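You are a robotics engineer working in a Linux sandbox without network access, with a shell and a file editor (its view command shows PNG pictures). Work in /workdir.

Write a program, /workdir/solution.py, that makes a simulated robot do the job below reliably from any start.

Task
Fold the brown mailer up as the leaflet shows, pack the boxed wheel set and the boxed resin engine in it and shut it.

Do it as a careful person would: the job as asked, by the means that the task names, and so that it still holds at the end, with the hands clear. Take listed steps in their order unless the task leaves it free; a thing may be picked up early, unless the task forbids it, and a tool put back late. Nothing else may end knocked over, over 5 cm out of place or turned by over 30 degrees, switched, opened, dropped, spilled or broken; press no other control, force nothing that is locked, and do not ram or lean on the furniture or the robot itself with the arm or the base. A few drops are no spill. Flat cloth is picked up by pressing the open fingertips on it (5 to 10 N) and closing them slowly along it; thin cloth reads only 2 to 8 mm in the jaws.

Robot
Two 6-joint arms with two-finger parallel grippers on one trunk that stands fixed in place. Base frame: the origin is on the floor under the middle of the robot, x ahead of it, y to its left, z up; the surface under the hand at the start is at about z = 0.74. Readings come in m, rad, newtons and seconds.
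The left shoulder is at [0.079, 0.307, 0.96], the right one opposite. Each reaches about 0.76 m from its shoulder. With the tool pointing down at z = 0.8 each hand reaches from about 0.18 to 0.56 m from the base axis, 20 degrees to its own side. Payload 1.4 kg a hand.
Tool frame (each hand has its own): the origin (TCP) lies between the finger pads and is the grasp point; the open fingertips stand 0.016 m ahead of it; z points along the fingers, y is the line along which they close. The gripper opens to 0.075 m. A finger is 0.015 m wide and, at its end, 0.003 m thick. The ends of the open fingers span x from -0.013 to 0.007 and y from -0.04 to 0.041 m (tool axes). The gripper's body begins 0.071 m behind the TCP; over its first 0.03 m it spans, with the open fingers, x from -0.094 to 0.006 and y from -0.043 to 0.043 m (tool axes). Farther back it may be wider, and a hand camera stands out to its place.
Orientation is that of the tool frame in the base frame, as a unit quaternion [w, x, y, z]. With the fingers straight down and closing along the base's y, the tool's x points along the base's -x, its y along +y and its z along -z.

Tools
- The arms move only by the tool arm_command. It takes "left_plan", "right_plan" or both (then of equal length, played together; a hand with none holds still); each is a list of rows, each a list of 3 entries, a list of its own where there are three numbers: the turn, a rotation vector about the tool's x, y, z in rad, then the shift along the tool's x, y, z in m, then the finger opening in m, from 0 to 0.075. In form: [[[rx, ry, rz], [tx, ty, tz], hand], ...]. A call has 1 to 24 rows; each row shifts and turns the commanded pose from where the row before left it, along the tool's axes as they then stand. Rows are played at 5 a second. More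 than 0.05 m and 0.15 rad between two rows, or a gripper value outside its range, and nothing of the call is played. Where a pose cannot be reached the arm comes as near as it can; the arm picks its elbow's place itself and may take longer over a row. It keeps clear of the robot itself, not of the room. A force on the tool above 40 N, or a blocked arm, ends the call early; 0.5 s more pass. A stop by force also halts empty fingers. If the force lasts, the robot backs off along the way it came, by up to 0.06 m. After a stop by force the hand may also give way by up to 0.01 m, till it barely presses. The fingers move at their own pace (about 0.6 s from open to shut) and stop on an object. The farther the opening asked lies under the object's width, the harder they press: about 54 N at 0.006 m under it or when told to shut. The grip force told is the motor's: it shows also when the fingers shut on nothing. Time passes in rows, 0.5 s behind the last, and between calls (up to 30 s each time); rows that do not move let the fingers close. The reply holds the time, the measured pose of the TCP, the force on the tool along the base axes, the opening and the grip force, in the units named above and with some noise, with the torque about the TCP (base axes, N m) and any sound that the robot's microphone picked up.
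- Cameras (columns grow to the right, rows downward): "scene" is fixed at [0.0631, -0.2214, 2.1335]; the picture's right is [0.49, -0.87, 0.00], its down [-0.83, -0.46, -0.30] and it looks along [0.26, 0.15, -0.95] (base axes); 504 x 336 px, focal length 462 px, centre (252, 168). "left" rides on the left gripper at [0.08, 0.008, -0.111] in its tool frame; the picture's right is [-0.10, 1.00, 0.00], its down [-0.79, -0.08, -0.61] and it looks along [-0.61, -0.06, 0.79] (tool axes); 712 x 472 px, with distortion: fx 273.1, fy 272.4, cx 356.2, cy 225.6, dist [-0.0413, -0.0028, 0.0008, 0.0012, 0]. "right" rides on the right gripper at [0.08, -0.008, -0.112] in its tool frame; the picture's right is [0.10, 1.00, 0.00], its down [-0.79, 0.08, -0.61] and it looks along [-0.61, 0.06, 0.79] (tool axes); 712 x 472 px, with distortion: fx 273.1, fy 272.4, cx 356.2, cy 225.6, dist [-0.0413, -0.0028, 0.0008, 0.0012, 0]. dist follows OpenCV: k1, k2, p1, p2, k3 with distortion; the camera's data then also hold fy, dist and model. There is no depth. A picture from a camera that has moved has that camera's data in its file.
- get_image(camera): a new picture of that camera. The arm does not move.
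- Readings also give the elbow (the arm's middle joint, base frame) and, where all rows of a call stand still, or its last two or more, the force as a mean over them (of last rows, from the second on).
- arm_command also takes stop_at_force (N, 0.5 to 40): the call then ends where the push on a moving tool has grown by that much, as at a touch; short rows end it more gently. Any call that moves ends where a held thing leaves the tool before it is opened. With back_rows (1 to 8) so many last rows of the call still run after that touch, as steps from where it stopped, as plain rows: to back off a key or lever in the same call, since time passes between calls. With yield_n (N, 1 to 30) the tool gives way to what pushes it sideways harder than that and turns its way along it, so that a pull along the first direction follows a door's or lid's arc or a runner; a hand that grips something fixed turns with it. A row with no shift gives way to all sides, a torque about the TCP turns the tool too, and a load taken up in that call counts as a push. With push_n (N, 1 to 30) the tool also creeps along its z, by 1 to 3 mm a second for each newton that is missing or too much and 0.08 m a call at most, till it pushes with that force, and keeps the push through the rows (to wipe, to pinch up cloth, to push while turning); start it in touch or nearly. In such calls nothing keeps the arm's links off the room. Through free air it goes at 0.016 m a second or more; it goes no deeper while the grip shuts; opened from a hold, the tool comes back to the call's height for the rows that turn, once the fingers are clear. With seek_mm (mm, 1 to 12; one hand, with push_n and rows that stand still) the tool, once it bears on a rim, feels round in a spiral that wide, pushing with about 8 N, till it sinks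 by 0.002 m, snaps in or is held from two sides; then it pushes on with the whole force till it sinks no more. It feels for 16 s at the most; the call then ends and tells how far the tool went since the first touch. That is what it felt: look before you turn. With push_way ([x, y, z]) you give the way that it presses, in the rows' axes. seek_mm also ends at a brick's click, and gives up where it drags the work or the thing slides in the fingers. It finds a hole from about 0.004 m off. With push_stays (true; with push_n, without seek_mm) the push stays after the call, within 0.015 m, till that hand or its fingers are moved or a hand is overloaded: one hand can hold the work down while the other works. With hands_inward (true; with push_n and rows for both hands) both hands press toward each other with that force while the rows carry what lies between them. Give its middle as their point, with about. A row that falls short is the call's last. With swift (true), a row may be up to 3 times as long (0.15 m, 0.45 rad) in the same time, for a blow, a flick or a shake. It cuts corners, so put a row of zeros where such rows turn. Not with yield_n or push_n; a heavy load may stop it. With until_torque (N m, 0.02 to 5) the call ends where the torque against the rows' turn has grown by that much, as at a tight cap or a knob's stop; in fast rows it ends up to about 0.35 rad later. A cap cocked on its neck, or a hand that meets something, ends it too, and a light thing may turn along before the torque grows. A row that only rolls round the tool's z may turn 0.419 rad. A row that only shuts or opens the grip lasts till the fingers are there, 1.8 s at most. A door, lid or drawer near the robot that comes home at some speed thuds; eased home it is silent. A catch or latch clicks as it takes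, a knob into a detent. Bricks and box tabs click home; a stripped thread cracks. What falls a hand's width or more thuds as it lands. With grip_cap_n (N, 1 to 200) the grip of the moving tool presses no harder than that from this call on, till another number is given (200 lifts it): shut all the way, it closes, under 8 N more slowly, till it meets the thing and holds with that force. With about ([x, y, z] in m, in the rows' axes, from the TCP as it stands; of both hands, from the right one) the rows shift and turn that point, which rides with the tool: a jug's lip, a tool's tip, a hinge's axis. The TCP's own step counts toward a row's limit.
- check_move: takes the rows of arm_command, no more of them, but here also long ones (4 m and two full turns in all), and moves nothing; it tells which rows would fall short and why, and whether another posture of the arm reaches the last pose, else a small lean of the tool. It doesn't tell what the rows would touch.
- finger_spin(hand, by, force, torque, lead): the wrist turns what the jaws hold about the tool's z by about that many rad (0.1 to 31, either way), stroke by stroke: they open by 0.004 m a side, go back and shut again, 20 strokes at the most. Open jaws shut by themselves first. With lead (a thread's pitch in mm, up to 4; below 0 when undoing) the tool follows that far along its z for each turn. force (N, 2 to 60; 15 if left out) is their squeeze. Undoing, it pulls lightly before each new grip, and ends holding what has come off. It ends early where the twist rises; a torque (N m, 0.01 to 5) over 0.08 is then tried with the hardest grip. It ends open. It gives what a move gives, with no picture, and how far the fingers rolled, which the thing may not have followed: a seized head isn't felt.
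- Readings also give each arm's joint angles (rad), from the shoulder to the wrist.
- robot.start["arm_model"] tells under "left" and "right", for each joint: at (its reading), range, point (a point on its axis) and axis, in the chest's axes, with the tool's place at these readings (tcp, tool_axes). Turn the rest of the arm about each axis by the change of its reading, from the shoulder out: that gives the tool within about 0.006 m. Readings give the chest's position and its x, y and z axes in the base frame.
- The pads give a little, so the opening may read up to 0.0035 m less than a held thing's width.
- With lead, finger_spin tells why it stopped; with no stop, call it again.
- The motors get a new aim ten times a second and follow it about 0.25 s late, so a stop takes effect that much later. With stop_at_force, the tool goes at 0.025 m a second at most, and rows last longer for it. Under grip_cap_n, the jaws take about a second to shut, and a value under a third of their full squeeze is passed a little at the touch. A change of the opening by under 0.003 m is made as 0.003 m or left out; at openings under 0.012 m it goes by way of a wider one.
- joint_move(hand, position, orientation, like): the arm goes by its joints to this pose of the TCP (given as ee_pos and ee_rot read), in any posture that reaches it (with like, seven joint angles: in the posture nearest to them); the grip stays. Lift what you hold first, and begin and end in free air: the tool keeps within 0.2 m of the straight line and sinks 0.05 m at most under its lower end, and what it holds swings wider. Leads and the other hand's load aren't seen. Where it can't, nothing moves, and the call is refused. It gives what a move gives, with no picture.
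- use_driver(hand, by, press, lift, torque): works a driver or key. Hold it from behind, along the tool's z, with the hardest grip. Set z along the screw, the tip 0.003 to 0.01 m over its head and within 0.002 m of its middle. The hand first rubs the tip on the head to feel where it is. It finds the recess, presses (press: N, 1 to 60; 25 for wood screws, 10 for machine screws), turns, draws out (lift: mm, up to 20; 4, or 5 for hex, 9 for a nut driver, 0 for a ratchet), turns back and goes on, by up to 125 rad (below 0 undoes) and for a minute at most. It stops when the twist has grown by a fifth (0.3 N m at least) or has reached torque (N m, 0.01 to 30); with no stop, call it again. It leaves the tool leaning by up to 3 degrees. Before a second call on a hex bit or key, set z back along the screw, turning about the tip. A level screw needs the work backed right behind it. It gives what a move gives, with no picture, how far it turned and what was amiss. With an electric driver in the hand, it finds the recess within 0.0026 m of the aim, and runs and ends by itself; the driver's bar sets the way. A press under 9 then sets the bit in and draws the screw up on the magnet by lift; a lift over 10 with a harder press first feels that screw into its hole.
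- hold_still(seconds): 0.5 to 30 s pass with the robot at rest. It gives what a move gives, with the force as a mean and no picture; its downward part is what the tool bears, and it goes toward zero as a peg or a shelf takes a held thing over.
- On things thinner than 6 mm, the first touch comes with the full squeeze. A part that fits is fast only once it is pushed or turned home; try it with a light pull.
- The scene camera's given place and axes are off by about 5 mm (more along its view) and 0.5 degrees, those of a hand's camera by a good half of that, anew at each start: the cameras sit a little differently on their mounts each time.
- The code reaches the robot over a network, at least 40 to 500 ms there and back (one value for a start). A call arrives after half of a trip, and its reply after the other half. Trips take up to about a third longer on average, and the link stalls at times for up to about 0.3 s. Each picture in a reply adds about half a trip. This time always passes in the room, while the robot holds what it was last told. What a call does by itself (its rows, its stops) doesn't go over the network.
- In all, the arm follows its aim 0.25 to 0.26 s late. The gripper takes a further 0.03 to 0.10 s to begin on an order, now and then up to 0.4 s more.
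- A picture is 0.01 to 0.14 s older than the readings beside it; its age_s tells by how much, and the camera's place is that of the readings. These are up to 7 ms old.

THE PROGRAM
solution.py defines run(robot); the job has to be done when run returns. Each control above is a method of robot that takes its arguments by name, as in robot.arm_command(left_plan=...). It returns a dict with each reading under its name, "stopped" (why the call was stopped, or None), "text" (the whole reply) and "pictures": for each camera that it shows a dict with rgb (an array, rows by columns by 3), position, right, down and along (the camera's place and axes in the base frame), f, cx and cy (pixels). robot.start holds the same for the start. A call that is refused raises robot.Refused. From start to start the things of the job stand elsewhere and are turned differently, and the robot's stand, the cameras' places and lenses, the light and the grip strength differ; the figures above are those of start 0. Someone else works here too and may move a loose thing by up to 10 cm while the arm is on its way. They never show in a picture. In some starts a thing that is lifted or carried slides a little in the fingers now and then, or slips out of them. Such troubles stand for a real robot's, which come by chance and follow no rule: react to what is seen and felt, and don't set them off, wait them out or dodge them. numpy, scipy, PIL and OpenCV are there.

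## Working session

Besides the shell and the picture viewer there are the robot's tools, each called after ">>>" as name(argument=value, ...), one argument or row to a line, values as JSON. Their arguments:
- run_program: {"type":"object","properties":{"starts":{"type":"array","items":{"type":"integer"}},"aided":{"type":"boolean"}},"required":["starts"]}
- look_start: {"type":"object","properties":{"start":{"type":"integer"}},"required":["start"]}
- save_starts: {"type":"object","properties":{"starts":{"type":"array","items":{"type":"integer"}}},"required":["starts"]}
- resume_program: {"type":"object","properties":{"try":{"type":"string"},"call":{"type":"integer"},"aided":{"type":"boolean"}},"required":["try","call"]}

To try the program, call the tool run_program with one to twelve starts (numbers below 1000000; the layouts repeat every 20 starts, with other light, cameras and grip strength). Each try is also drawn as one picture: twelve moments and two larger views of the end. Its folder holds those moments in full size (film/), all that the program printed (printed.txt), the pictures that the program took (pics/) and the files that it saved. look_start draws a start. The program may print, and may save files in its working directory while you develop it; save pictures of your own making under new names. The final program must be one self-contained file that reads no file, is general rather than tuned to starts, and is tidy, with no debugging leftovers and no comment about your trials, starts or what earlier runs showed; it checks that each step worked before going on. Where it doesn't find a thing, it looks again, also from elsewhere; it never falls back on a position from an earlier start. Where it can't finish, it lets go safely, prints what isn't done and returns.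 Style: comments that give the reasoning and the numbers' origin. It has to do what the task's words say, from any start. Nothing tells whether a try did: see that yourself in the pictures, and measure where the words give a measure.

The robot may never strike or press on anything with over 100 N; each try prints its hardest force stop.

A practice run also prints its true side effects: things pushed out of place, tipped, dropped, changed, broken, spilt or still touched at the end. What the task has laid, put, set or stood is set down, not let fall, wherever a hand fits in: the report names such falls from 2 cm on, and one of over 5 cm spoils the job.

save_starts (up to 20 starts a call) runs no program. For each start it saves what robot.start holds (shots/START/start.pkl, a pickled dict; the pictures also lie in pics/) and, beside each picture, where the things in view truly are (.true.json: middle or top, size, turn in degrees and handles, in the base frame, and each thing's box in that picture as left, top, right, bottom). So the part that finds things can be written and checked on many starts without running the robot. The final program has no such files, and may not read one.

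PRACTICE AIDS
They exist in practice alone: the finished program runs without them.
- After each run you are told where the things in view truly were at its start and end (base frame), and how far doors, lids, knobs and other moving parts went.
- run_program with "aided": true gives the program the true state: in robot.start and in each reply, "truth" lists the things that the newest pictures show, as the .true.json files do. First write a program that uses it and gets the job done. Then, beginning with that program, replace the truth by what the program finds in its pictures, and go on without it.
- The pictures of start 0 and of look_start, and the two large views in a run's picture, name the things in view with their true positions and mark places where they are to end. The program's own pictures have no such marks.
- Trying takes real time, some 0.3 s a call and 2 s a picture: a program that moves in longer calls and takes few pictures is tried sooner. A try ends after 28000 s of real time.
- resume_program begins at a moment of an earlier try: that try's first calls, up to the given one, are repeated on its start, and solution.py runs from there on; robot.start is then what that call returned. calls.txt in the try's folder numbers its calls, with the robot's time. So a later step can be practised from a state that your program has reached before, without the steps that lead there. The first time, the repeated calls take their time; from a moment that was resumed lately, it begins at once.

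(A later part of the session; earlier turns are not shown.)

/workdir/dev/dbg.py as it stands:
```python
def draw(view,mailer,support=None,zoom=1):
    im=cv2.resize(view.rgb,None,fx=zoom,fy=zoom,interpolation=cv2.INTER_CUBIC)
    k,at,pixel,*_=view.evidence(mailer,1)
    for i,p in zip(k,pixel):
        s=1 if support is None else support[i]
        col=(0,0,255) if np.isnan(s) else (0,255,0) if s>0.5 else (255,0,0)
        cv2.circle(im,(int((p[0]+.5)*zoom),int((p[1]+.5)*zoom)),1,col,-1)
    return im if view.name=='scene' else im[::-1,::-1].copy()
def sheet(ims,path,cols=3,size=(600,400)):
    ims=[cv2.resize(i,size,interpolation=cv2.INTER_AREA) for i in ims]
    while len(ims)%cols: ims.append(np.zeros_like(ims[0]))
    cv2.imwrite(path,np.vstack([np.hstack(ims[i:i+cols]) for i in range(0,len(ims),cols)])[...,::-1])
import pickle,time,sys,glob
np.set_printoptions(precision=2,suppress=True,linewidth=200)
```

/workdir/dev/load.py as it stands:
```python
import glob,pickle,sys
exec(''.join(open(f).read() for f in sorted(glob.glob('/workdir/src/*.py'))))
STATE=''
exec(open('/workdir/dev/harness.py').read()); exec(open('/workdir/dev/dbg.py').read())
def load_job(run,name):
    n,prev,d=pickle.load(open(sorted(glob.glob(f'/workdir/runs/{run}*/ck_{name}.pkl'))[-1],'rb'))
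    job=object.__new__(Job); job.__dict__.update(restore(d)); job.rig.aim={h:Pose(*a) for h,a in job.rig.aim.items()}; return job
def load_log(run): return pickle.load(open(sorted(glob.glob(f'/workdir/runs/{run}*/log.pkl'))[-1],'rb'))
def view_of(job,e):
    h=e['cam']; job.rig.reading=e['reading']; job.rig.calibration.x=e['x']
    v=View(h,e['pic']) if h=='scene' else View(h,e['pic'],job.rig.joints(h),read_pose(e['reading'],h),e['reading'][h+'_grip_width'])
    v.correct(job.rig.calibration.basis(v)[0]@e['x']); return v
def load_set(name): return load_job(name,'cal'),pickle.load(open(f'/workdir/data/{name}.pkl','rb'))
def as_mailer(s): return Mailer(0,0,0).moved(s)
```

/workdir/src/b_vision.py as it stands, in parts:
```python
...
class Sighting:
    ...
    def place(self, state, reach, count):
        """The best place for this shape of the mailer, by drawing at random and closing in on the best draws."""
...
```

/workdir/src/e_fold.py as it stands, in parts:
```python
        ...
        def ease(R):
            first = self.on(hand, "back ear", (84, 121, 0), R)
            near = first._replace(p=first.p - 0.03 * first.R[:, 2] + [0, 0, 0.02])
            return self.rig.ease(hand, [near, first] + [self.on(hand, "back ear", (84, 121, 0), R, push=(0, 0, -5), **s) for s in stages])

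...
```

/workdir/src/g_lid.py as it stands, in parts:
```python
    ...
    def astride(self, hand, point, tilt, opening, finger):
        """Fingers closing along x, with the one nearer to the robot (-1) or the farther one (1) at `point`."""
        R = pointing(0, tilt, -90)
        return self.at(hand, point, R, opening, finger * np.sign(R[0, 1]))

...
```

```bash
cd /workdir && for a in "095_start40 516 536" "095_start48 541 560" "094_start23 545 563"; do set -- $a; echo == $1; awk -v a=$2 -v b=$3 '$1>=a && $1<=b && $1+0==$1' runs/$1/log.txt | sed 's/ \(wheel\|resin\)=([^)]*)//g' | grep -v " pic " | cut -c1-125; done; cat > /tmp/b.py <<'E'
exec(open('/workdir/dev/load.py').read())
ims=[]
for run,n in(('095_start40',515),('095_start48',540),('094_start23',544)):
    P_=[e for e in load_log(run) if 'pic' in e and e['n']>n][:2]
    ims+=[np.asarray(P_[0]['pic']['rgb'])[::-1,::-1][130:430,130:580],np.asarray(P_[1]['pic']['rgb'])[::-1,::-1][230:470,176:536]]
sheet(ims[::2]+ims[1::2],'v/a.png',3,(534,354))
E
python3 /tmp/b.py
```

```text
== 095_start40
516  L 23,-0,215|88,0,245 F0.4,-0.2,0.1 g71/0 R -95,411,184 F0.0,0.2,-0.2  
517  L 13,-0,159|68,0,172 F-0.3,0.1,-1.5 g56/0 T=105 L=6 
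518  L -1,-1,148|54,-1,160 F-0.5,0.2,-1.4 g56/0 T=112 L=8 B=91 
519  L -7,-1,143|38,-1,153 F-0.7,0.2,-2.1 g46/2 M=(381,-5,0,1,0) T=114 L=12 
520  L -11,-1,138|26,-1,148 F-2.0,0.3,-3.7 g39/2 M=(379,-5,0,1,0) T=116 L=18 
521  L -36,-1,120|2,-0,128 F-1.4,0.4,-4.6 g39/2 T=106 L=39 
522  L -49,2,97|-12,1,106 F0.1,0.5,-2.8 g39/0 T=97 L=58 
523  L -46,3,88|-10,3,102 F0.9,0.2,-1.9 g39/0 M=(385,-4,0,1,0) L=62 
524  L -45,2,81|-7,2,100 F0.9,0.0,-1.8 g42/1 M=(389,-4,0,1,0) L=63 
525  L -43,1,75|-6,1,96 F0.3,-0.0,-2.1 g42/1 M=(392,-5,0,1,0) T=95 L=66 
526  L -48,1,68|-5,1,89 F0.2,-0.4,-2.4 g48/1 M=(393,-5,0,1,0) T=85 L=71 
527  R -52,210,240 F0.3,-0.3,-0.3  
530  L -60,-1,76|-17,-1,84 F0.2,-0.1,-1.6 g44/0 M=(394,-5,0,1,0) T=77 L=73 
531  L -72,-3,73|-12,-3,85 F-0.6,-0.1,-1.6 g62/0 M=(395,-5,0,1,0) L=72 
532  L -75,-3,64|-14,-4,75 F-1.2,0.1,-1.5 g62/1 L=80 
533  L -77,-3,59|-16,-3,70 F-1.0,0.4,-2.9 g62/1 T=69 L=83 
534  L -78,-3,54|-17,-3,65 F-0.4,0.2,-15.5 g62/1 M=(394,-5,0,1,0) T=48 F=91 L=86 
535  L -76,-2,154|-15,-2,165 F-0.0,-0.1,0.0 g62/0 M=(393,-5,0,1,0) T=64 L=52 
536  L -48,208,238 F-0.9,0.7,1.9 R -49,210,238 F-0.2,0.4,1.1  
== 095_start48
541  L 22,1,213|85,1,242 F-0.7,-0.1,1.2 g70/0 R -84,414,184 F0.1,0.1,-0.5  
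542  L 10,-2,158|64,-2,170 F0.2,-0.2,-1.7 g55/0 T=108 L=6 
543  L 3,-3,150|57,-3,162 F0.4,-0.1,-2.4 g55/0 T=114 L=8 B=91 
544  L -4,-3,142|41,-3,152 F0.0,0.1,-2.6 g46/2 T=117 L=10 
545  L -9,-4,138|28,-4,148 F-1.1,-0.1,-4.2 g39/3 M=(385,-12,0,-1,0) T=118 L=17 
546  L -32,-4,122|6,-4,130 F-0.6,0.0,-5.8 g39/2 M=(384,-12,0,-1,0) T=109 L=35 
547  L -45,-2,101|-7,-2,111 F1.1,0.0,-5.0 g39/2 M=(385,-12,0,-1,0) T=102 L=53 
548  L -44,-1,91|-8,-1,105 F2.6,-0.1,-5.0 g39/1 M=(388,-12,0,-1,0) T=103 L=59 
549  L -39,-3,86|-2,-3,105 F2.1,-0.1,-5.4 g42/1 M=(394,-12,0,0,0) T=105 L=58 F=91 
550  L -39,-4,78|-1,-4,100 F1.0,-0.2,-5.8 g44/1 M=(396,-12,0,0,0) T=106 L=62 F=90 
551  L -46,-3,68|-4,-3,89 F0.1,0.2,-4.7 g48/1 T=104 L=70 
552  R -51,211,239 F0.0,-0.1,0.0  
555  L -64,-3,71|-20,-3,79 F0.5,0.6,-2.5 g45/0 M=(395,-12,0,0,0) T=100 L=78 lt=93 
556  L -76,-3,68|-15,-3,79 F-0.2,0.5,-0.9 g62/0 M=(396,-12,0,-1,0) L=77 
557  L -76,-3,65|-15,-3,76 F0.2,0.4,-1.5 g62/0 T=99 L=79 
558  L -77,-3,59|-16,-3,70 F0.7,0.5,-2.9 g62/0 T=95 L=84 
559  L -82,-4,49|-21,-4,59 F-0.5,0.3,-14.0 g62/2 M=(394,-12,0,-1,0) F=89 T=88 L=91 
560  L -81,-5,150|-19,-5,160 F0.2,-0.1,-0.4 g62/0  
== 094_start23
545  L 22,1,213|87,1,243 F-0.1,-0.1,0.0 g72/0 R -117,415,184 F0.1,-0.0,-0.0  
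546  L 13,-0,159|67,-0,172 F0.0,-0.0,-1.4 g55/0 T=108 L=6 
547  L 0,-0,147|55,-0,158 F-0.3,0.2,-0.9 g55/0 T=117 L=5 
548  L -7,-1,143|38,-1,153 F-0.6,0.3,-1.6 g46/0 L=9 B=91 
549  L -15,-1,137|23,-1,146 F-1.3,0.2,-3.3 g39/1 M=(382,2,0,4,0) T=122 L=15 
550  L -29,-1,121|9,-1,130 F-1.7,0.2,-4.2 g39/2 T=123 L=28 
551  L -45,0,102|-7,0,113 F-0.5,0.2,-4.3 g39/2 M=(381,2,0,4,0) T=119 L=47 
552  L -48,1,90|-12,1,104 F0.8,0.2,-4.3 g39/2 L=55 
553  L -50,1,78|-13,1,97 F1.7,0.3,-4.0 g42/2 M=(382,2,0,4,0) T=118 L=61 
554  L -43,1,74|-6,1,94 F1.1,0.2,-3.9 g42/1 M=(387,2,0,4,0) T=121 L=62 
555  L -45,1,67|-5,1,88 F0.1,0.0,-3.4 g45/3 M=(388,2,0,4,0) T=119 L=66 
556  R -49,211,239 F-0.4,-0.1,0.4 M=(387,2,0,4,0) L=67 
559  L -57,-0,77|-12,-0,87 F-0.7,0.1,-2.4 g46/2 M=(380,0,0,4,0) T=112 
560  L -75,-1,72|-14,-1,83 F-1.2,0.0,-2.3 g63/0 M=(377,1,0,4,0) T=104 L=69 
561  L -81,-1,63|-19,-1,74 F-0.8,0.1,-2.6 g63/2 M=(374,1,0,4,0) T=100 L=78 
562  L -82,-1,56|-20,-1,67 F0.0,0.0,-3.6 g63/1 L=85 T=95 
563  L -84,-1,48|-22,-1,58 F-0.5,0.2,-13.9 g63/2 L=91 T=89 F=89 
```

View /workdir/v/a.png

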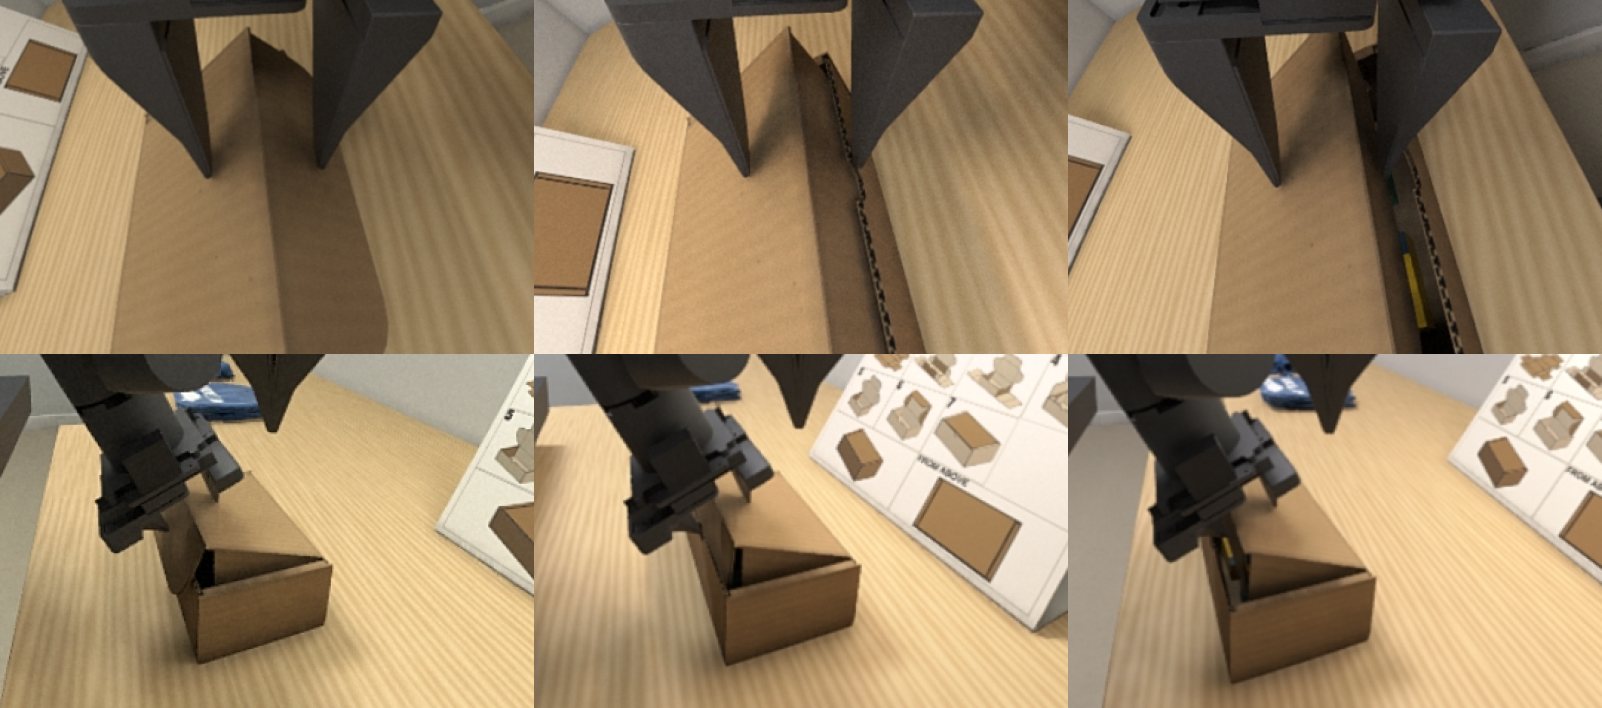

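```bash
cd /workdir && for r in 45 46 42 44 40; do echo == $r; n=$(grep -a "click" runs/095_start$r/log.txt | tail -1 | cut -d' ' -f1); awk -v a=$((n+7)) -v b=$((n+16)) '$1>=a && $1<=b && $1+0==$1' runs/095_start$r/log.txt | grep -E "F[-0-9.]*,[-0-9.]*,-(1|2)[0-9]\.|M=" | cut -c1-125; done; cat > /tmp/b.py <<'E'
exec(open('/workdir/dev/load.py').read())
for name,ck in(('095_start40','515'),('095_start44','542'),('095_start46','541')):
    job=load_job(name,ck); h='left'
    for x in(0.365,0.41):
        job.mailer.state[0]=x; out=[]
        for lid,flap,up in((37,86,45),(37,86,0),(47,86,50),(47,86,0),(54,64,35),(50,126,0),(60,124,0),(69,120,0)):
            near=job.place(h,'flap',(269,0,-1.4),lid=lid,flap=flap); far=job.place(h,'lid',(187,0,-1.4),lid=lid); dx,_,dz=far-near; t=np.degrees(np.arctan2(dz,dx))
            out.append('t%.0f o%.0f e%.0f'%(t,np.hypot(dx,dz),job.rig.ease(h,[job.astride(h,far+[0,0,up],t,np.hypot(dx,dz),1)])))
        print(name[-2:],x,' | '.join(out))
E
python3 /tmp/b.py
```

```text
== 45
401  R -12,86,83 F0.0,-0.0,-0.4 g2/0 M=(402,-7,1,-3,1) rw=-1 L=-2 
402  R -16,89,59 F-0.6,0.1,-22.6 g2/0 M=(402,-7,1,-3,0) rt=92 ri=89 
403  R -15,89,119 F-0.3,-0.3,-0.1 g2/0 M=(402,-7,0,-3,0) rt=90 L=-1 
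405  L -12,86,82 F-0.1,0.0,0.1 g2/0 M=(402,-7,1,-3,0) L=-2 
406  L -17,88,60 F-0.3,0.1,-23.1 g2/1 M=(403,-6,0,-3,0) lt=81 
== 46
396  R -12,83,84 F0.3,-0.0,-1.1 g2/0 M=(399,-7,1,0,1) lt=80 
397  R -14,85,61 F-0.2,0.2,-23.7 g2/2 M=(400,-7,0,0,0) 
400  L -11,84,82 F0.4,-0.1,-0.4 g2/0 M=(400,-7,1,0,1) 
401  L -61,112,4 F-0.4,-0.4,2.2 g2/0 M=(385,29,1,0,0) li=92 lt=87 B=89 L=-6 
402  L -60,111,62 F0.1,0.1,0.9 g2/0 M=(383,29,2,1,1) L=-2 
403  L -50,211,244 F0.8,-1.0,-2.2 R -48,211,242 F0.0,-0.2,-0.9 M=(383,29,0,1,0) L=-1 
== 42
414  R -11,86,82 F-0.2,0.1,0.1 g2/0 M=(414,-5,1,1,1) rw=-1 
415  R -15,88,60 F-0.4,-0.0,-23.3 g2/0 M=(415,-5,0,2,0) rt=93 ri=87 
419  L -16,87,60 F-0.4,0.1,-23.3 g2/1 M=(415,-5,0,1,0) lt=89 li=92 L=-2 ri=88 
420  L -15,86,122 F-0.0,-0.4,-0.7 g2/0 M=(415,-5,0,2,0) lt=88 li=91 
== 44
400  R -10,88,81 F-0.3,-0.1,0.5 g2/0 M=(418,-1,1,1,0) L=-2 
401  R -15,87,60 F-0.5,-0.1,-23.4 g2/2 M=(418,-1,0,1,0) rt=90 ri=90 
405  L -19,87,55 F-0.7,0.6,-21.1 g2/0 M=(418,0,1,1,0) lt=95 li=86 
406  L -17,85,116 F-0.0,-0.2,-0.4 g2/0 M=(417,2,0,1,0) lt=94 L=-1 
== 40
384  R -16,86,61 F-0.3,0.1,-23.7 g2/1 L=-2 
388  L -14,89,60 F-0.5,-0.0,-23.1 g2/1 M=(392,-5,0,1,0) lt=93 li=87 
40 0.365 t-12 o62 e-19 | t-12 o62 e-3 | t-2 o62 e5 | t-2 o62 e16 | t-5 o71 e7 | t20 o40 e41 | t29 o41 e53 | t36 o43 e48
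40 0.41 t-12 o62 e-34 | t-12 o62 e-19 | t-2 o62 e-6 | t-2 o62 e9 | t-5 o71 e-4 | t20 o40 e39 | t29 o41 e52 | t36 o43 e50
44 0.365 t-12 o62 e-8 | t-12 o62 e7 | t-2 o62 e13 | t-2 o62 e24 | t-5 o71 e14 | t20 o40 e47 | t29 o41 e52 | t36 o43 e45
44 0.41 t-12 o62 e-24 | t-12 o62 e-9 | t-2 o62 e5 | t-2 o62 e17 | t-5 o71 e6 | t20 o40 e45 | t29 o41 e54 | t36 o43 e47
46 0.365 t-12 o62 e-15 | t-12 o62 e1 | t-2 o62 e8 | t-2 o62 e19 | t-5 o71 e9 | t20 o40 e42 | t29 o41 e53 | t36 o43 e46
46 0.41 t-12 o62 e-30 | t-12 o62 e-16 | t-2 o62 e-2 | t-2 o62 e11 | t-5 o71 e-0 | t20 o40 e40 | t29 o41 e53 | t36 o43 e47
```

```bash
cd /workdir; wc -l src/*.py dev/*.py; cat src/g_lid.py
```

```text
   306 src/a_geom.py
   432 src/b_vision.py
   187 src/c_rig.py
   161 src/d_job.py
   403 src/e_fold.py
   113 src/f_pack.py
   112 src/g_lid.py
    21 dev/d1.py
    14 dev/dbg.py
    91 dev/design.py
    67 dev/dry.py
    21 dev/e1.py
    29 dev/e2.py
    15 dev/ed.py
    41 dev/ev.py
    17 dev/evi.py
    18 dev/fit1.py
    34 dev/fit2.py
    21 dev/fitk.py
    41 dev/fitkeep.py
    17 dev/fitkeep2.py
    13 dev/fric.py
    17 dev/handshape.py
   118 dev/harness.py
    15 dev/jumps.py
     5 dev/keepmodel.py
    43 dev/kin.py
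    19 dev/layouts.py
    12 dev/layouts2.py
    72 dev/lib0.py
    14 dev/load.py
    28 dev/margins.py
    15 dev/mk.py
    22 dev/mkitems.py
    16 dev/mkset.py
    65 dev/model0.py
    17 dev/recal.py
    15 dev/show.py
    17 dev/steps.py
    11 dev/strokes.py
    21 dev/t_cal.py
     9 dev/tab.py
    18 dev/vis0.py
    11 dev/why.py
    12 dev/x1.py
    12 dev/x2.py
    32 dev/x_pack.py
    24 dev/x_tuck.py
    42 dev/x_wings.py
  2876 total

    def holding(self, hand, z, opening, force=0, y=50):
        return self.at(hand, (-57, y, z), pointing(-90, 54), opening, 0, (0, 0, -force))

    def hold_box(self, hand):
        """Grip the front wall and bear down; the hand leans far out, so that the lid's flap clears it."""
        self.glide(**{hand: [self.holding(hand, 100, 25, y=170), self.holding(hand, 88, 25)], OTHER[hand]: self.park(OTHER[hand])})
        self.rig.move(step=0.01, squeeze=200, rest=2, **{hand: [self.holding(hand, 51, opening) for opening in (25, 0)]})
        self.check_grip(hand)
        self.rig.move(step=0.01, **{hand: self.holding(hand, 51, 0, 9)})

    def free_box(self, hand):
        self.rig.move(step=0.015, **{hand: [self.holding(hand, *a) for a in ((51, 0), (51, 25), (51, 25), (85, 25))]})
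        self.glide(**{hand: self.holding(hand, 100, 25, y=170)})

    def crease_wing(self, hand):
        self.hold_box(OTHER[hand])
        grip = "wing", (185, 121), edgewise(-135, -1)
        self.take(hand, *grip, 40)
        self.bend(hand, *grip, [dict(wing=113, lid=-3)], down=0, rest=12)
        self.bend(hand, *grip, [dict(wing=65)], down=0)
        self.leave(hand, 0.045, 0.03)
        self.aside(hand)
        self.free_box(OTHER[hand])

    def crease_flap(self, hand):
        self.hold_box(OTHER[hand])
        grip = "flap", (262, 30), edgewise(-140, -1)
        self.take(hand, *grip, 40, rise=0)
        self.bend(hand, *grip, [dict(lid=-10, flap=50), dict(lid=-22, flap=102)], down=0, rest=12)
        self.bend(hand, *grip, [dict(lid=-5, flap=57)], down=0)
        self.leave(hand, 0.045, 0.03)
        self.aside(hand)
        self.free_box(OTHER[hand])
        self.expect(hand, lid=-2, flap=52)

    def astride(self, hand, point, tilt, opening, finger):
        """Fingers closing along x, with the one nearer to the robot (-1) or the farther one (1) at `point`."""
        R = pointing(0, tilt, -90)
        return self.at(hand, point, R, opening, finger * np.sign(R[0, 1]))

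    def pinch_flap(self, hand):
        def pose(x, z, opening, tilt=15, y=5):
            return self.astride(hand, (x, y, z), tilt, opening, -1)

        self.glide(**{hand: [pose(40, 225, 70, 28, 200), pose(42, 222, 70, 28)], OTHER[hand]: self.park(OTHER[hand])})
        path = [pose(*a) for a in ((42, 198, 70, 25), (20, 188, 70, 20), (1, 170, 70), (-1, 150, 64), (6, 133, 56), (19, 131, 22))]
        self.rig.move(step=0.007, rest=12, **{hand: path})
        self.expect(hand, lid=3, flap=83)
        self.rig.move(step=0.01, **{hand: [pose(6, 135, 60), pose(-8, 165, 70), pose(-8, 200, 70, 25)]})
        self.glide(**{hand: pose(-8, 200, 70, 25, 220)})

    def pinch_wing(self, hand):
        self.hold_box(OTHER[hand])
        R = rot("y", 90 - self.mailer["back"] - self.mailer["lid"]) @ pointing(-90, 71)
        path = [self.at(hand, self.place(hand, "lid", (163, y, ahead)), R, opening, -np.sign(R[0, 1]))
                for ahead, y, opening in ((50, 190, 60), (34, 125, 60), (36, 83, 58), (33, 64, 54), (27, 56, 44), (9, 55, 11), (36, 170, 58))]
        self.glide(**{hand: path[:2]})
        self.rig.move(step=0.007, rest=12, **{hand: path[2:6]})
        self.expect(hand, wing=91)
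        self.rig.move(step=0.01, **{hand: [path[4], path[2]]})
        self.glide(**{hand: path[6]})
        self.free_box(OTHER[hand])

    def tuck(self, hand):
        rig = self.rig

        def corner(lid, flap, tilt, wider=0, up=0, y=0):
            tip = self.place(hand, "flap", (265, y, -1.4), lid=lid, flap=flap)
            edge, hinge = (self.place(hand, "lid", (x, y, -1.4), lid=lid) - tip for x in (229, 119))
            _, across, along = pointing(0, tilt, -90).T
            other = edge + (hinge - edge) * (edge @ along) / ((edge - hinge) @ along)
            return self.astride(hand, tip + [0, 0, up], tilt, min(75, max(abs(other @ across), abs(edge @ across)) + wider), -1)

        def on_lid(lid, tilt, opening):
            return self.astride(hand, self.place(hand, "lid", (194, 0, -1.4), lid=lid), tilt, opening, 1)

        now = self.mailer["lid"], self.mailer["flap"]
        self.glide(**{hand: [corner(*now, 25, 30, 35, y) for y in (200, 0)], OTHER[hand]: self.park(OTHER[hand])})
        # The far finger closes on the lid only once the lid leans so far that this finger is well below the fold.
        def stages(*folds):
            return [corner(lid, flap, tilt, np.interp(lid, (15, 32), (20, 0))) for lid, flap, tilt in folds]

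        first = stages((now[0] + 2, now[1] + 6, 18), (now[0] + 5, 100, 14), (now[0] + 9, 115, 12))
        rig.move(step=0.006, **{hand: [corner(now[0], now[1] + 2, 22, 25)] + first})
        folds = (15, 116, 12), (22, 116, 12), (30, 114, 12), (39, 113, 12), (48, 114, 17), (55, 115, 23), (61, 115, 27), (66, 114, 28), (69, 112, 26)
        rig.sweep(5, 0.006, **{hand: stages(*(fold for fold in folds if fold[0] > now[0] + 11))})
        self.expect(hand, lid=64, flap=109)
        self.survey(OTHER[hand])
        rig.sweep(8, 0.006, **{hand: [on_lid(*a) for a in ((73, 12, 45), (76, 10, 62), (83, 10, 62), (90, 10, 62))]})
        rig.move(step=0.005, rest=10, **{hand: on_lid(90, 10, 62)._replace(push=np.array([0, 0, -16.0]))})
        self.expect(hand, lid=90, flap=90)
        self.lift(hand, by=0.1)

    def shut(self):
        def past(panel, degrees):
            return lambda: self.mailer[panel] > degrees

        for hand in HANDS:
            self.step(f"crease the {hand} wing of the lid", past(hand + " wing", 48), self.crease_wing, hand)
        self.step("crease the tuck flap", past("flap", 42), self.crease_flap, "right")
        self.step("fold the tuck flap in", past("flap", 72), self.pinch_flap, "right")
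        for hand in HANDS[::-1]:
            self.step(f"fold the {hand} wing in", past(hand + " wing", 87), self.pinch_wing, hand)
        self.step("shut the lid", past("lid", 86), self.tuck, "left")

    def prepare(self):
        far = self.mailer.marks()[0][:, 0].max()
        self.flat = tuple(np.clip(far - 0.277, 0.283, 0.345) + np.array([-0.012, 0.012]))
        self.survey()
        self.make_room()
        self.survey()
```

```bash
cd /workdir; cat src/d_job.py; cat dev/x1.py; cat dev/harness.py; cat dev/mk.py
```

```text
def pointing(azimuth, tilt=0, roll=0):
    """Tool axes with the fingers `tilt` degrees off straight down toward `azimuth`; unrolled, the camera trails."""
    return rot("z", azimuth) @ rot("y", -tilt) @ rot("z", roll) @ DOWN


def toward(dx, dy, camera):
    """Tool axes with the fingers slanting by dx and dy degrees toward x and y, and the camera at azimuth `camera`."""
    z = unit(np.array([*np.tan(np.radians([dx, dy])), -1]))
    return turn(unit(np.cross([0, 0, -1], z)) * np.arccos(-z[2])) @ rot("z", camera + 180) @ DOWN


def edgewise(azimuth, camera):
    """Tool axes with the fingers in a panel's plane toward `azimuth`, the camera to their left (1) or right (-1)."""
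    return pointing(azimuth, 90, -90 * camera)


class Job:
    def __init__(self, robot):
        self.rig = Rig(robot)
        self.mailer = None       # as it should stand now
        self.seen = None         # as it stood in the last pictures
        self.views = {}          # those pictures
        self.item = None         # the item that is being worked on
        self.latched = set()     # the sides whose tabs have clicked home

    def at(self, hand, point, R, opening=0, finger=0, push=(0, 0, 0), frame=None):
        """Pose with a fingertip (-1, 1, or 0 for midway) at `point`.

        All is in mm and the mailer's frame, written for the left hand and mirrored for the right."""
        mirror, frame = np.array([1, SIDE[hand], 1]), frame or self.mailer
        axes = frame.axes * mirror
        R, tip = axes @ R * mirror, np.array([4, finger * opening / 2, 16]) * mirror * MM
        return Pose(frame.origin + axes @ point * MM - R @ tip, R, opening * MM, axes @ push, tip)

    def on(self, hand, panel, point, R, opening=0, finger=0, push=(0, 0, 0), **folds):
        """As `at`, for a place on the flat blank that is carried along by `panel` as the creases stand, or as `folds` say."""
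        shape = self.mailer.folded(hand, **folds)
        carry, origin = (part[NAMES.index(panel_name(hand, panel))] for part in shape.frames())
        carry = carry @ shape.axes.T
        flat = self.at(hand, point, R, opening, finger, push)
        return flat._replace(p=origin + carry @ (flat.p - shape.origin), R=carry @ flat.R)

    def place(self, hand, panel, point, **folds):
        """Where a place on the flat blank gets to, in the terms of `at`."""
        pose = self.on(hand, panel, point, DOWN, **folds)
        return (pose.p + pose.R @ pose.contact - self.mailer.origin) @ self.mailer.axes * [1, SIDE[hand], 1] / MM

    def park(self, hand, opening=0):
        return Pose(np.array([0.3, SIDE[hand] * 0.42, 0.94]), rot("z", -SIDE[hand] * 30) @ rot("y", -10) @ DOWN, opening)

    def find_blank(self):
        """Find the flat blank in whichever camera shows it best. Returns which hands saw their own fingertips."""
        rig, cal = self.rig, self.rig.calibration
        mounted = dict.fromkeys(HANDS, False)
        for x, y, z, azimuth in ((0.3, 0.2, 0.95, 60), (0.4, 0.15, 0.97, 40), (0.33, 0.28, 0.92, 80)):
            self.hover(**{h: Pose(np.array([x, SIDE[h] * y, z]), pointing(-SIDE[h] * azimuth), OPEN) for h in HANDS})
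            views = [rig.look(h) for h in HANDS]
            mounted = {view.name: mounted[view.name] or cal.learn_mount(view) for view in views}
            self.aside(*HANDS)
            views.append(rig.look("scene"))
            (best, first), *others = sorted(((search_blank(view), view) for view in views), key=lambda pair: -pair[0][0])
            if cal.learn(first, *cal.anew(best[1:])):
                for _, view in others:
                    cal.learn(view, cal.x, cal.cov)
                return mounted
        raise Failure("find the mailer")

    def calibrate(self):
        """Use the flat blank as a chart: pictures of it from the working postures tell where each hand truly is."""
        rig, cal = self.rig, self.rig.calibration
        mounted = self.find_blank()

        def learn(**poses):
            self.hover(**{h: pose._replace(opening=0 if mounted[h] else OPEN) for h, pose in poses.items()})
            for view in map(rig.look, poses):
                mounted[view.name] = mounted[view.name] or cal.learn_mount(view)
                if not cal.learn(view, cal.x, cal.cov):
                    LOG('MISFIT', view.name)
                    cal.learn(view, *cal.anew(search_blank(view)[1:]))

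        frame = Mailer(*np.clip(cal.x[cal.PLACE], (0.3, -0.03, -0.1), (0.37, 0.03, 0.1)))
        for hand in HANDS:
            for point, *angles in (((40, 140, 90), -90, 35, 0), ((30, 40, 150), -50, 15, 0), ((30, 0, 90), -30, 30, 50),
                                   ((50, 10, 70), -50, 10, 0), ((0, 0, 80), -60, 30, -70), ((20, 100, 60), -70, 5, -30)):
                with suppress(Trouble):
                    learn(**{hand: self.at(hand, point, pointing(*angles), frame=frame)})
            self.aside(hand)
        self.mailer = Mailer(*cal.x[cal.PLACE])
        for formed in (True, False):
            learn(**{h: self.lookout(h, formed) for h in HANDS})
        self.mailer, self.seen = (Mailer(*cal.x[cal.PLACE]) for _ in range(2))

    def lookout(self, hand, formed, shift=(0, 0, 0)):
        """A pose from which a hand's camera sees the mailer past the shut fingers; farther off once the box is formed."""
        frame = Mailer(*np.clip(self.mailer.state[:3], (0.32, -0.1, -0.1), (0.45, 0.1, 0.1)))
        point, R = ((-50, 210, 240), pointing(-62, 40)) if formed else ((-60, 145, 200), pointing(-56, 16))
        return self.at(hand, np.add(point, shift), R, frame=frame)

    def track(self):
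        """Update the mailer's place and folds from new pictures. False if it is not found, or not where it was."""
        self.views = {h: self.rig.look(h) for h in HANDS}
        firm = {panel_name(h, name) for h in self.latched for name in ("front", "back", "front ear", "back ear", "outer", "top", "inner")}
        found = self.found = Sighting(list(self.views.values()), self.rig.calibration, self.seen, self.mailer, firm).solve()
        if found.support < 0.58:
            return False
        moved = np.linalg.norm(found.state[:2] - self.mailer.state[:2])
        self.mailer, self.seen = Mailer.of(found.state), Mailer.of(found.state.copy())
        return moved < 0.03

    def survey(self, *hands):
        """Bring the given hands, or both, to their lookouts and find the mailer; look again from elsewhere if need be."""
        formed = len(self.latched) == 2
        for shift in ((0, 0, 0), (0, 0, 0), (-10, 40, 20), (20, 70, 0), (-30, 0, 30)):
            self.hover(**{h: self.lookout(h, formed, shift) for h in hands or HANDS})
            if self.track():
                return
        raise Failure("find the mailer again")

    def glide(self, **paths):
        self.rig.move(step=0.03, **paths)

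    def hover(self, **paths):
        """Glide, and let the soft arm settle for a picture."""
        self.rig.move(step=0.03, rest=2, **paths)

    def aside(self, *hands):
        self.glide(**{h: self.park(h) for h in hands})

    def let_go(self):
        """Open the hands a little, draw them back from whatever they touch, and park them."""
        rig = self.rig
        rig.carrying = False
        for step, back, up in ((0.01, 0, 0), (0.015, 0.05, 0.02), (0.02, 0, 0.09)):
            rig.aim = {h: rig.pose(h) for h in HANDS}
            with suppress(Trouble):
                rig.move(step, squeeze=200, **{h: Pose(p - back * R[:, 2] + [0, 0, up * (p[2] < 0.92)], R, min(OPEN, opening + 0.016 * (up == 0)))
                                               for h, (p, R, opening, *_) in rig.aim.items()})
        for hand in HANDS:
            try:
                self.aside(hand)
            except Trouble:
                rig.unwind(hand, self.park(hand))

    def step(self, what, done, action, *arguments, ahead=None, tries=4):
        """Do something until the pictures show that it is done, with the mailer first brought to `ahead`."""
        for left in range(tries, -1, -1):
            try:
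                if done():
                    return
                if not left:
                    break
                if ahead:
                    self.centre(*ahead)
                self.note(what)
                action(*arguments)
                self.survey()
            except Trouble as trouble:
                LOG('TROUBLE', trouble)
                self.let_go()
                self.survey()
        raise Failure(what)
def experiment(job,spy):
    spy.verbose=True
    if job.mailer is None:
        job.calibrate()
        if 'M' in spy.prev: _true(job)
        ckpt(job,'cal')
    else:
        job.__dict__.setdefault('latched',{h for h in HANDS if job.mailer[h+' top']>76}); job.seen=job.mailer.moved(0); job.survey()
    if not hasattr(job,'flat'): job.prepare()
    if job.mailer['left wing']<40: job.fold(); job.pack()
    job.shut()
    job.aside(*HANDS)
# ---- development harness
import pickle, base64, time, traceback
np.set_printoptions(precision=1,suppress=True,linewidth=220)
SHORT={'front wall':'F','back wall':'B','lid':'L','tuck flap':'T'}
LONG={'front wall':'front','back wall':'back','lid':'lid','tuck flap':'flap'}
for _h in HANDS:
    for _a,_b,_c in(('front ear','fe','front ear'),('back ear','be','back ear'),('outer wall','o','outer'),('wall top','t','top'),('inner wall','i','inner'),('lid wing','w','wing')):
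        SHORT[_h+' '+_a]=_h[0]+_b; LONG[_h+' '+_a]=_h+' '+_c
class Spy:
    def __init__(s,robot,n=0):
        s._r=robot; s.start=robot.start; s.Refused=robot.Refused; s.n=n; s.log=[]; s.truth=robot.start.get('truth'); s.rig=None; s.job=None; s.verbose=False; s.prev={}
    def true_mailer(s):
        return s.prev
    def changes(s):
        out=[]
        for t in s.truth or []:
            n=t['name']
            if n=='brown mailer': k,v='M',(round(t['centre'][0]*1000),round(t['centre'][1]*1000),round(t['centre'][2]*1000-741),round(t['yaw']+90),t['tilt'])
            elif n.startswith('boxed'): k,v=n[6:11],(round(t['centre'][0]*1000),round(t['centre'][1]*1000),round(t['centre'][2]*1000-749),round(t['yaw']),t['tilt'])
            elif 'now' in t and n[13:] in SHORT: k,v=SHORT[n[13:]],round(t['now'])
            else: continue
            if s.prev.get(k,0)!=v: out.append(f'{k}={v}'.replace(' ',''))
            s.prev[k]=v
        T={t['name'][13:]:t for t in s.truth or []}
        for k,wall,sg in(('B','back',1),('F','front',-1)):
            ears=[T[n] for n in T if n.endswith(wall+' ear')]
            if wall+' wall' not in T and ears and 'M' in s.prev:
                M=s.prev['M']; t=ears[0]; c=rot('z',M[3]).T@(np.array(t['centre'])*1000-[M[0],M[1],741+M[2]])
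                if len(ears)>1: c2=rot('z',M[3]).T@(np.array(ears[1]['centre'])*1000-[M[0],M[1],741+M[2]])
                a=lambda c,t:np.degrees(np.arctan2(c[2],sg*c[0]-56.5)-np.arctan2(25*np.sin(np.radians(t['now'])),30))
                v=round(a(c,t) if len(ears)<2 else (a(c,t)+a(c2,ears[1]))/2)
                if abs(v-s.prev.get(k,0))>4: out.append(f'{k}~{v}'); s.prev[k]=v
        return ' '.join(out)
    def __getattr__(s,name):
        def call(**kw):
            r=getattr(s._r,name)(**kw); s.n+=1; s.truth=r.get('truth')
            ex={k:v for k,v in r.items() if not k.startswith(('left_','right_','chest','text','time','truth','pictures','taken','stops so','stopped in')) and 'joints allow' not in k and v}
            ch=s.changes(); msg=''
            e=dict(n=s.n,name=name,r={k:v for k,v in r.items() if k!='pictures'},true=dict(s.prev))
            if name=='get_image':
                e.update(cam=kw['camera'],pic=r['pictures'][kw['camera']],reading={k:v for k,v in s.rig.reading.items() if k!='pictures'},x=s.rig.calibration.x.copy()); msg='pic '+kw['camera']
                if getattr(s.job,'mailer',None) is not None: e['state']=s.job.mailer.state.copy()
            elif 'left_ee_pos' in r and s.rig:
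                s.rig.reading=r; m=getattr(s.job,'mailer',None)
                for h in HANDS:
                    if h+'_plan' in kw and m is not None:
                        p,R,g,*_=s.rig.pose(h); f=lambda v:','.join('%.0f'%x for x in v); mir=np.array([1,SIDE[h],1])
                        tips=[m.axes.T@(p+R@[0.004,k*SIDE[h]*g/2,0.016]-m.origin)*1000*mir for k in((-1,1) if g>0.006 else (0,))]
                        msg+=' %s %s F%s%s'%(h[0].upper(),'|'.join(map(f,tips)),','.join('%.1f'%x for x in m.axes.T@s.rig.force(h)*mir),' g%.0f/%.0f'%(g*1000,r[h+'_grasp_force']) if g>0.0005 else '')
                msg=msg.replace(', ',',')
                e['poses']={h:tuple(s.rig.pose(h)) for h in HANDS}; e['cmd']=dict(s.rig.command); e['aim']={h:tuple(a) for h,a in s.rig.aim.items()}
                if m is not None: e['state']=m.state.copy()
            s.log.append(e)
            if s.verbose or ex: LOG(s.n,msg,ch,ex or '')
            return r
        return call
_lines=[]
def LOG(*a): _lines.append(' '.join(str(x) for x in a))
def ckpt(job,name):
    spy=job.rig.robot; job.rig.robot=None
    def st(o):
        if isinstance(o,(Rig,Calibration,Arm,Mailer)): return ('__obj__',type(o).__name__,st(o.__dict__))
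        if isinstance(o,Pose): return tuple(o)
        if isinstance(o,(View,Item,Fit)): return None
        if isinstance(o,dict): return {k:st(v) for k,v in o.items() if k!='pictures'}
        return o
    pickle.dump((spy.n,spy.prev,st(job.__dict__)),open(f'ck_{name}.pkl','wb')); job.rig.robot=spy
    LOG('CKPT',name,spy.n)
def restore(o):
    if isinstance(o,tuple) and len(o)==3 and isinstance(o[0],str) and o[0]=='__obj__':
        x=object.__new__(globals()[o[1]]); x.__dict__.update(restore(o[2]))
        if o[1]=='Rig': x.__dict__.setdefault('slack',{h:np.zeros(6) for h in HANDS}); x.__dict__.setdefault('carrying',False); x.__dict__.setdefault('clicks',0)
        return x
    if isinstance(o,dict): return {k:restore(v) for k,v in o.items()}
    return o
def run(robot):
    if STATE:
        n,prev,d=pickle.loads(base64.b64decode(STATE)); spy=Spy(robot,n); spy.prev=prev
        job=object.__new__(Job); job.__dict__.update(restore(d)); job.rig.robot=spy; job.rig.aim={h:Pose(*a) for h,a in job.rig.aim.items()}
    else:
        spy=Spy(robot); job=Job(spy)
    spy.rig=job.rig; spy.job=job
    try: experiment(job,spy)
    except Exception as x: LOG([(f.name,f.line[:60]) for f in traceback.extract_tb(x.__traceback__)[1:]],repr(x)); print('EXC')
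    ckpt(job,'end')
    pickle.dump(spy.log,open('log.pkl','wb')); open('log.txt','w').write('\n'.join(_lines)+'\n')
def thing(spy,name):
    t=[t for t in spy.truth if t['name']==name]; return t[0] if t else None
def sync(job,spy):
    m=np.array(spy.prev['M'],float); m=np.array([m[0]/1000,m[1]/1000,np.radians(m[3])])
    if not hasattr(job,'off'): job.off=job.mailer.state[:3]-m
    job.mailer.state[:3]=m+job.off
    for k,v in SHORT.items():
        if v in spy.prev: job.mailer[LONG[k]]=spy.prev[v]
def _state(m): return ' '.join('%s=%.0f'%(SHORT[k],m[v]) for k,v in LONG.items() if abs(m[v])>2)
KEYS=['x','y','a']+[[SHORT[k] for k,v in LONG.items() if v==n][0] for n in NAMES[1:]]
def _true(job):
    spy=job.rig.robot; m=np.array(spy.prev['M'],float); m=np.array([m[0]/1000,m[1]/1000,np.radians(m[3])])
    if not hasattr(job,'off'): job.off=job.mailer.state[:3]-m
    t=Mailer(*(m+job.off))
    for k,v in SHORT.items(): t[LONG[k]]=spy.prev.get(v,0)
    return t
_track0,_locate0=Job.track,Job.locate
def _track(job):
    spy=job.rig.robot; before=job.seen.state.copy(); ok=_track0(job); f=job.found; job.found=None
    spy.log[-1].update(before=before,latched=set(job.latched),found=f.state.copy())
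    flag='' if ok and f.support>0.66 else ' s%.2f'%f.support
    if 'M' in spy.prev:
        t=_true(job); d=(f.state-t.state)*np.r_[1000,1000,[57.3]*17]
        for h in 'lr': d[KEYS.index(h+'i')]+=d[KEYS.index(h+'t')]; d[KEYS.index(h+'t')]=0
        flag+=''.join(' %s%+.0f'%(k,x) for k,x,l in zip(KEYS,d,[4.5,4.5,2.5]+[8]*16) if abs(x)>l)
        LOG('  M',spy.prev['M'],_state(t)+('|'+flag[1:] if flag else ''))
    else: LOG('  M',(round(f.state[0]*1000),round(f.state[1]*1000),round(f.state[2]*57.3)),_state(Mailer.of(f.state))+('|'+flag[1:] if flag else ''))
    return ok
def _locate(job,kind):
    it=_locate0(job,kind); LOG('  item',kind.name[:5],job.rig.robot.prev.get(kind.name[:5],(round(it.origin[0]*1000),round(it.origin[1]*1000)))); return it
def _note(job,what): ckpt(job,str(job.rig.robot.n)); _lines[-1]='STEP %d %s t=%.0f'%(job.rig.robot.n,what,job.rig.reading['time'])
Job.note=_note; Job.track=_track; Job.locate=_locate
# mk.py x1 [RUN CKPT [CALL]]: CALL moves the checkpoint's arm state to that call of the same run
import sys,glob,base64,pickle
import numpy as np
src=''.join(open(f).read() for f in sorted(glob.glob('/workdir/src/*.py')))
st=''
if len(sys.argv)>2:
    d=sorted(glob.glob(f'/workdir/runs/{sys.argv[2]}{"" if "_" in sys.argv[2] else "_*"}'))[-1]; b=open(f'{d}/ck_{sys.argv[3]}.pkl','rb').read()
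    if len(sys.argv)>4:
        _,_,J=pickle.loads(b); n=int(sys.argv[4]); L=pickle.load(open(d+'/log.pkl','rb')); e=[e for e in L if e['n']<=n and 'cmd' in e][-1]; R=J['rig'][2]
        R['reading']=e['r']; R['command']=e['cmd']; R['aim']=e.get('aim') or {h:(*e['poses'][h][:2],0 if e['r'][h+'_grasp_force']>3 else e['poses'][h][2]) for h in e['poses']}
        if 'state' in e: J['mailer'][2]['state']=e['state']
        b=pickle.dumps((n,e['true'],J))
    st=base64.b64encode(b).decode(); print(d,pickle.loads(b)[0])
out=src+'\n'+open('/workdir/dev/harness.py').read()+f'\nSTATE={st!r}\n'+open('/workdir/dev/'+sys.argv[1]+'.py').read()
compile(out,'solution.py','exec'); open('/workdir/solution.py','w').write(out)
```

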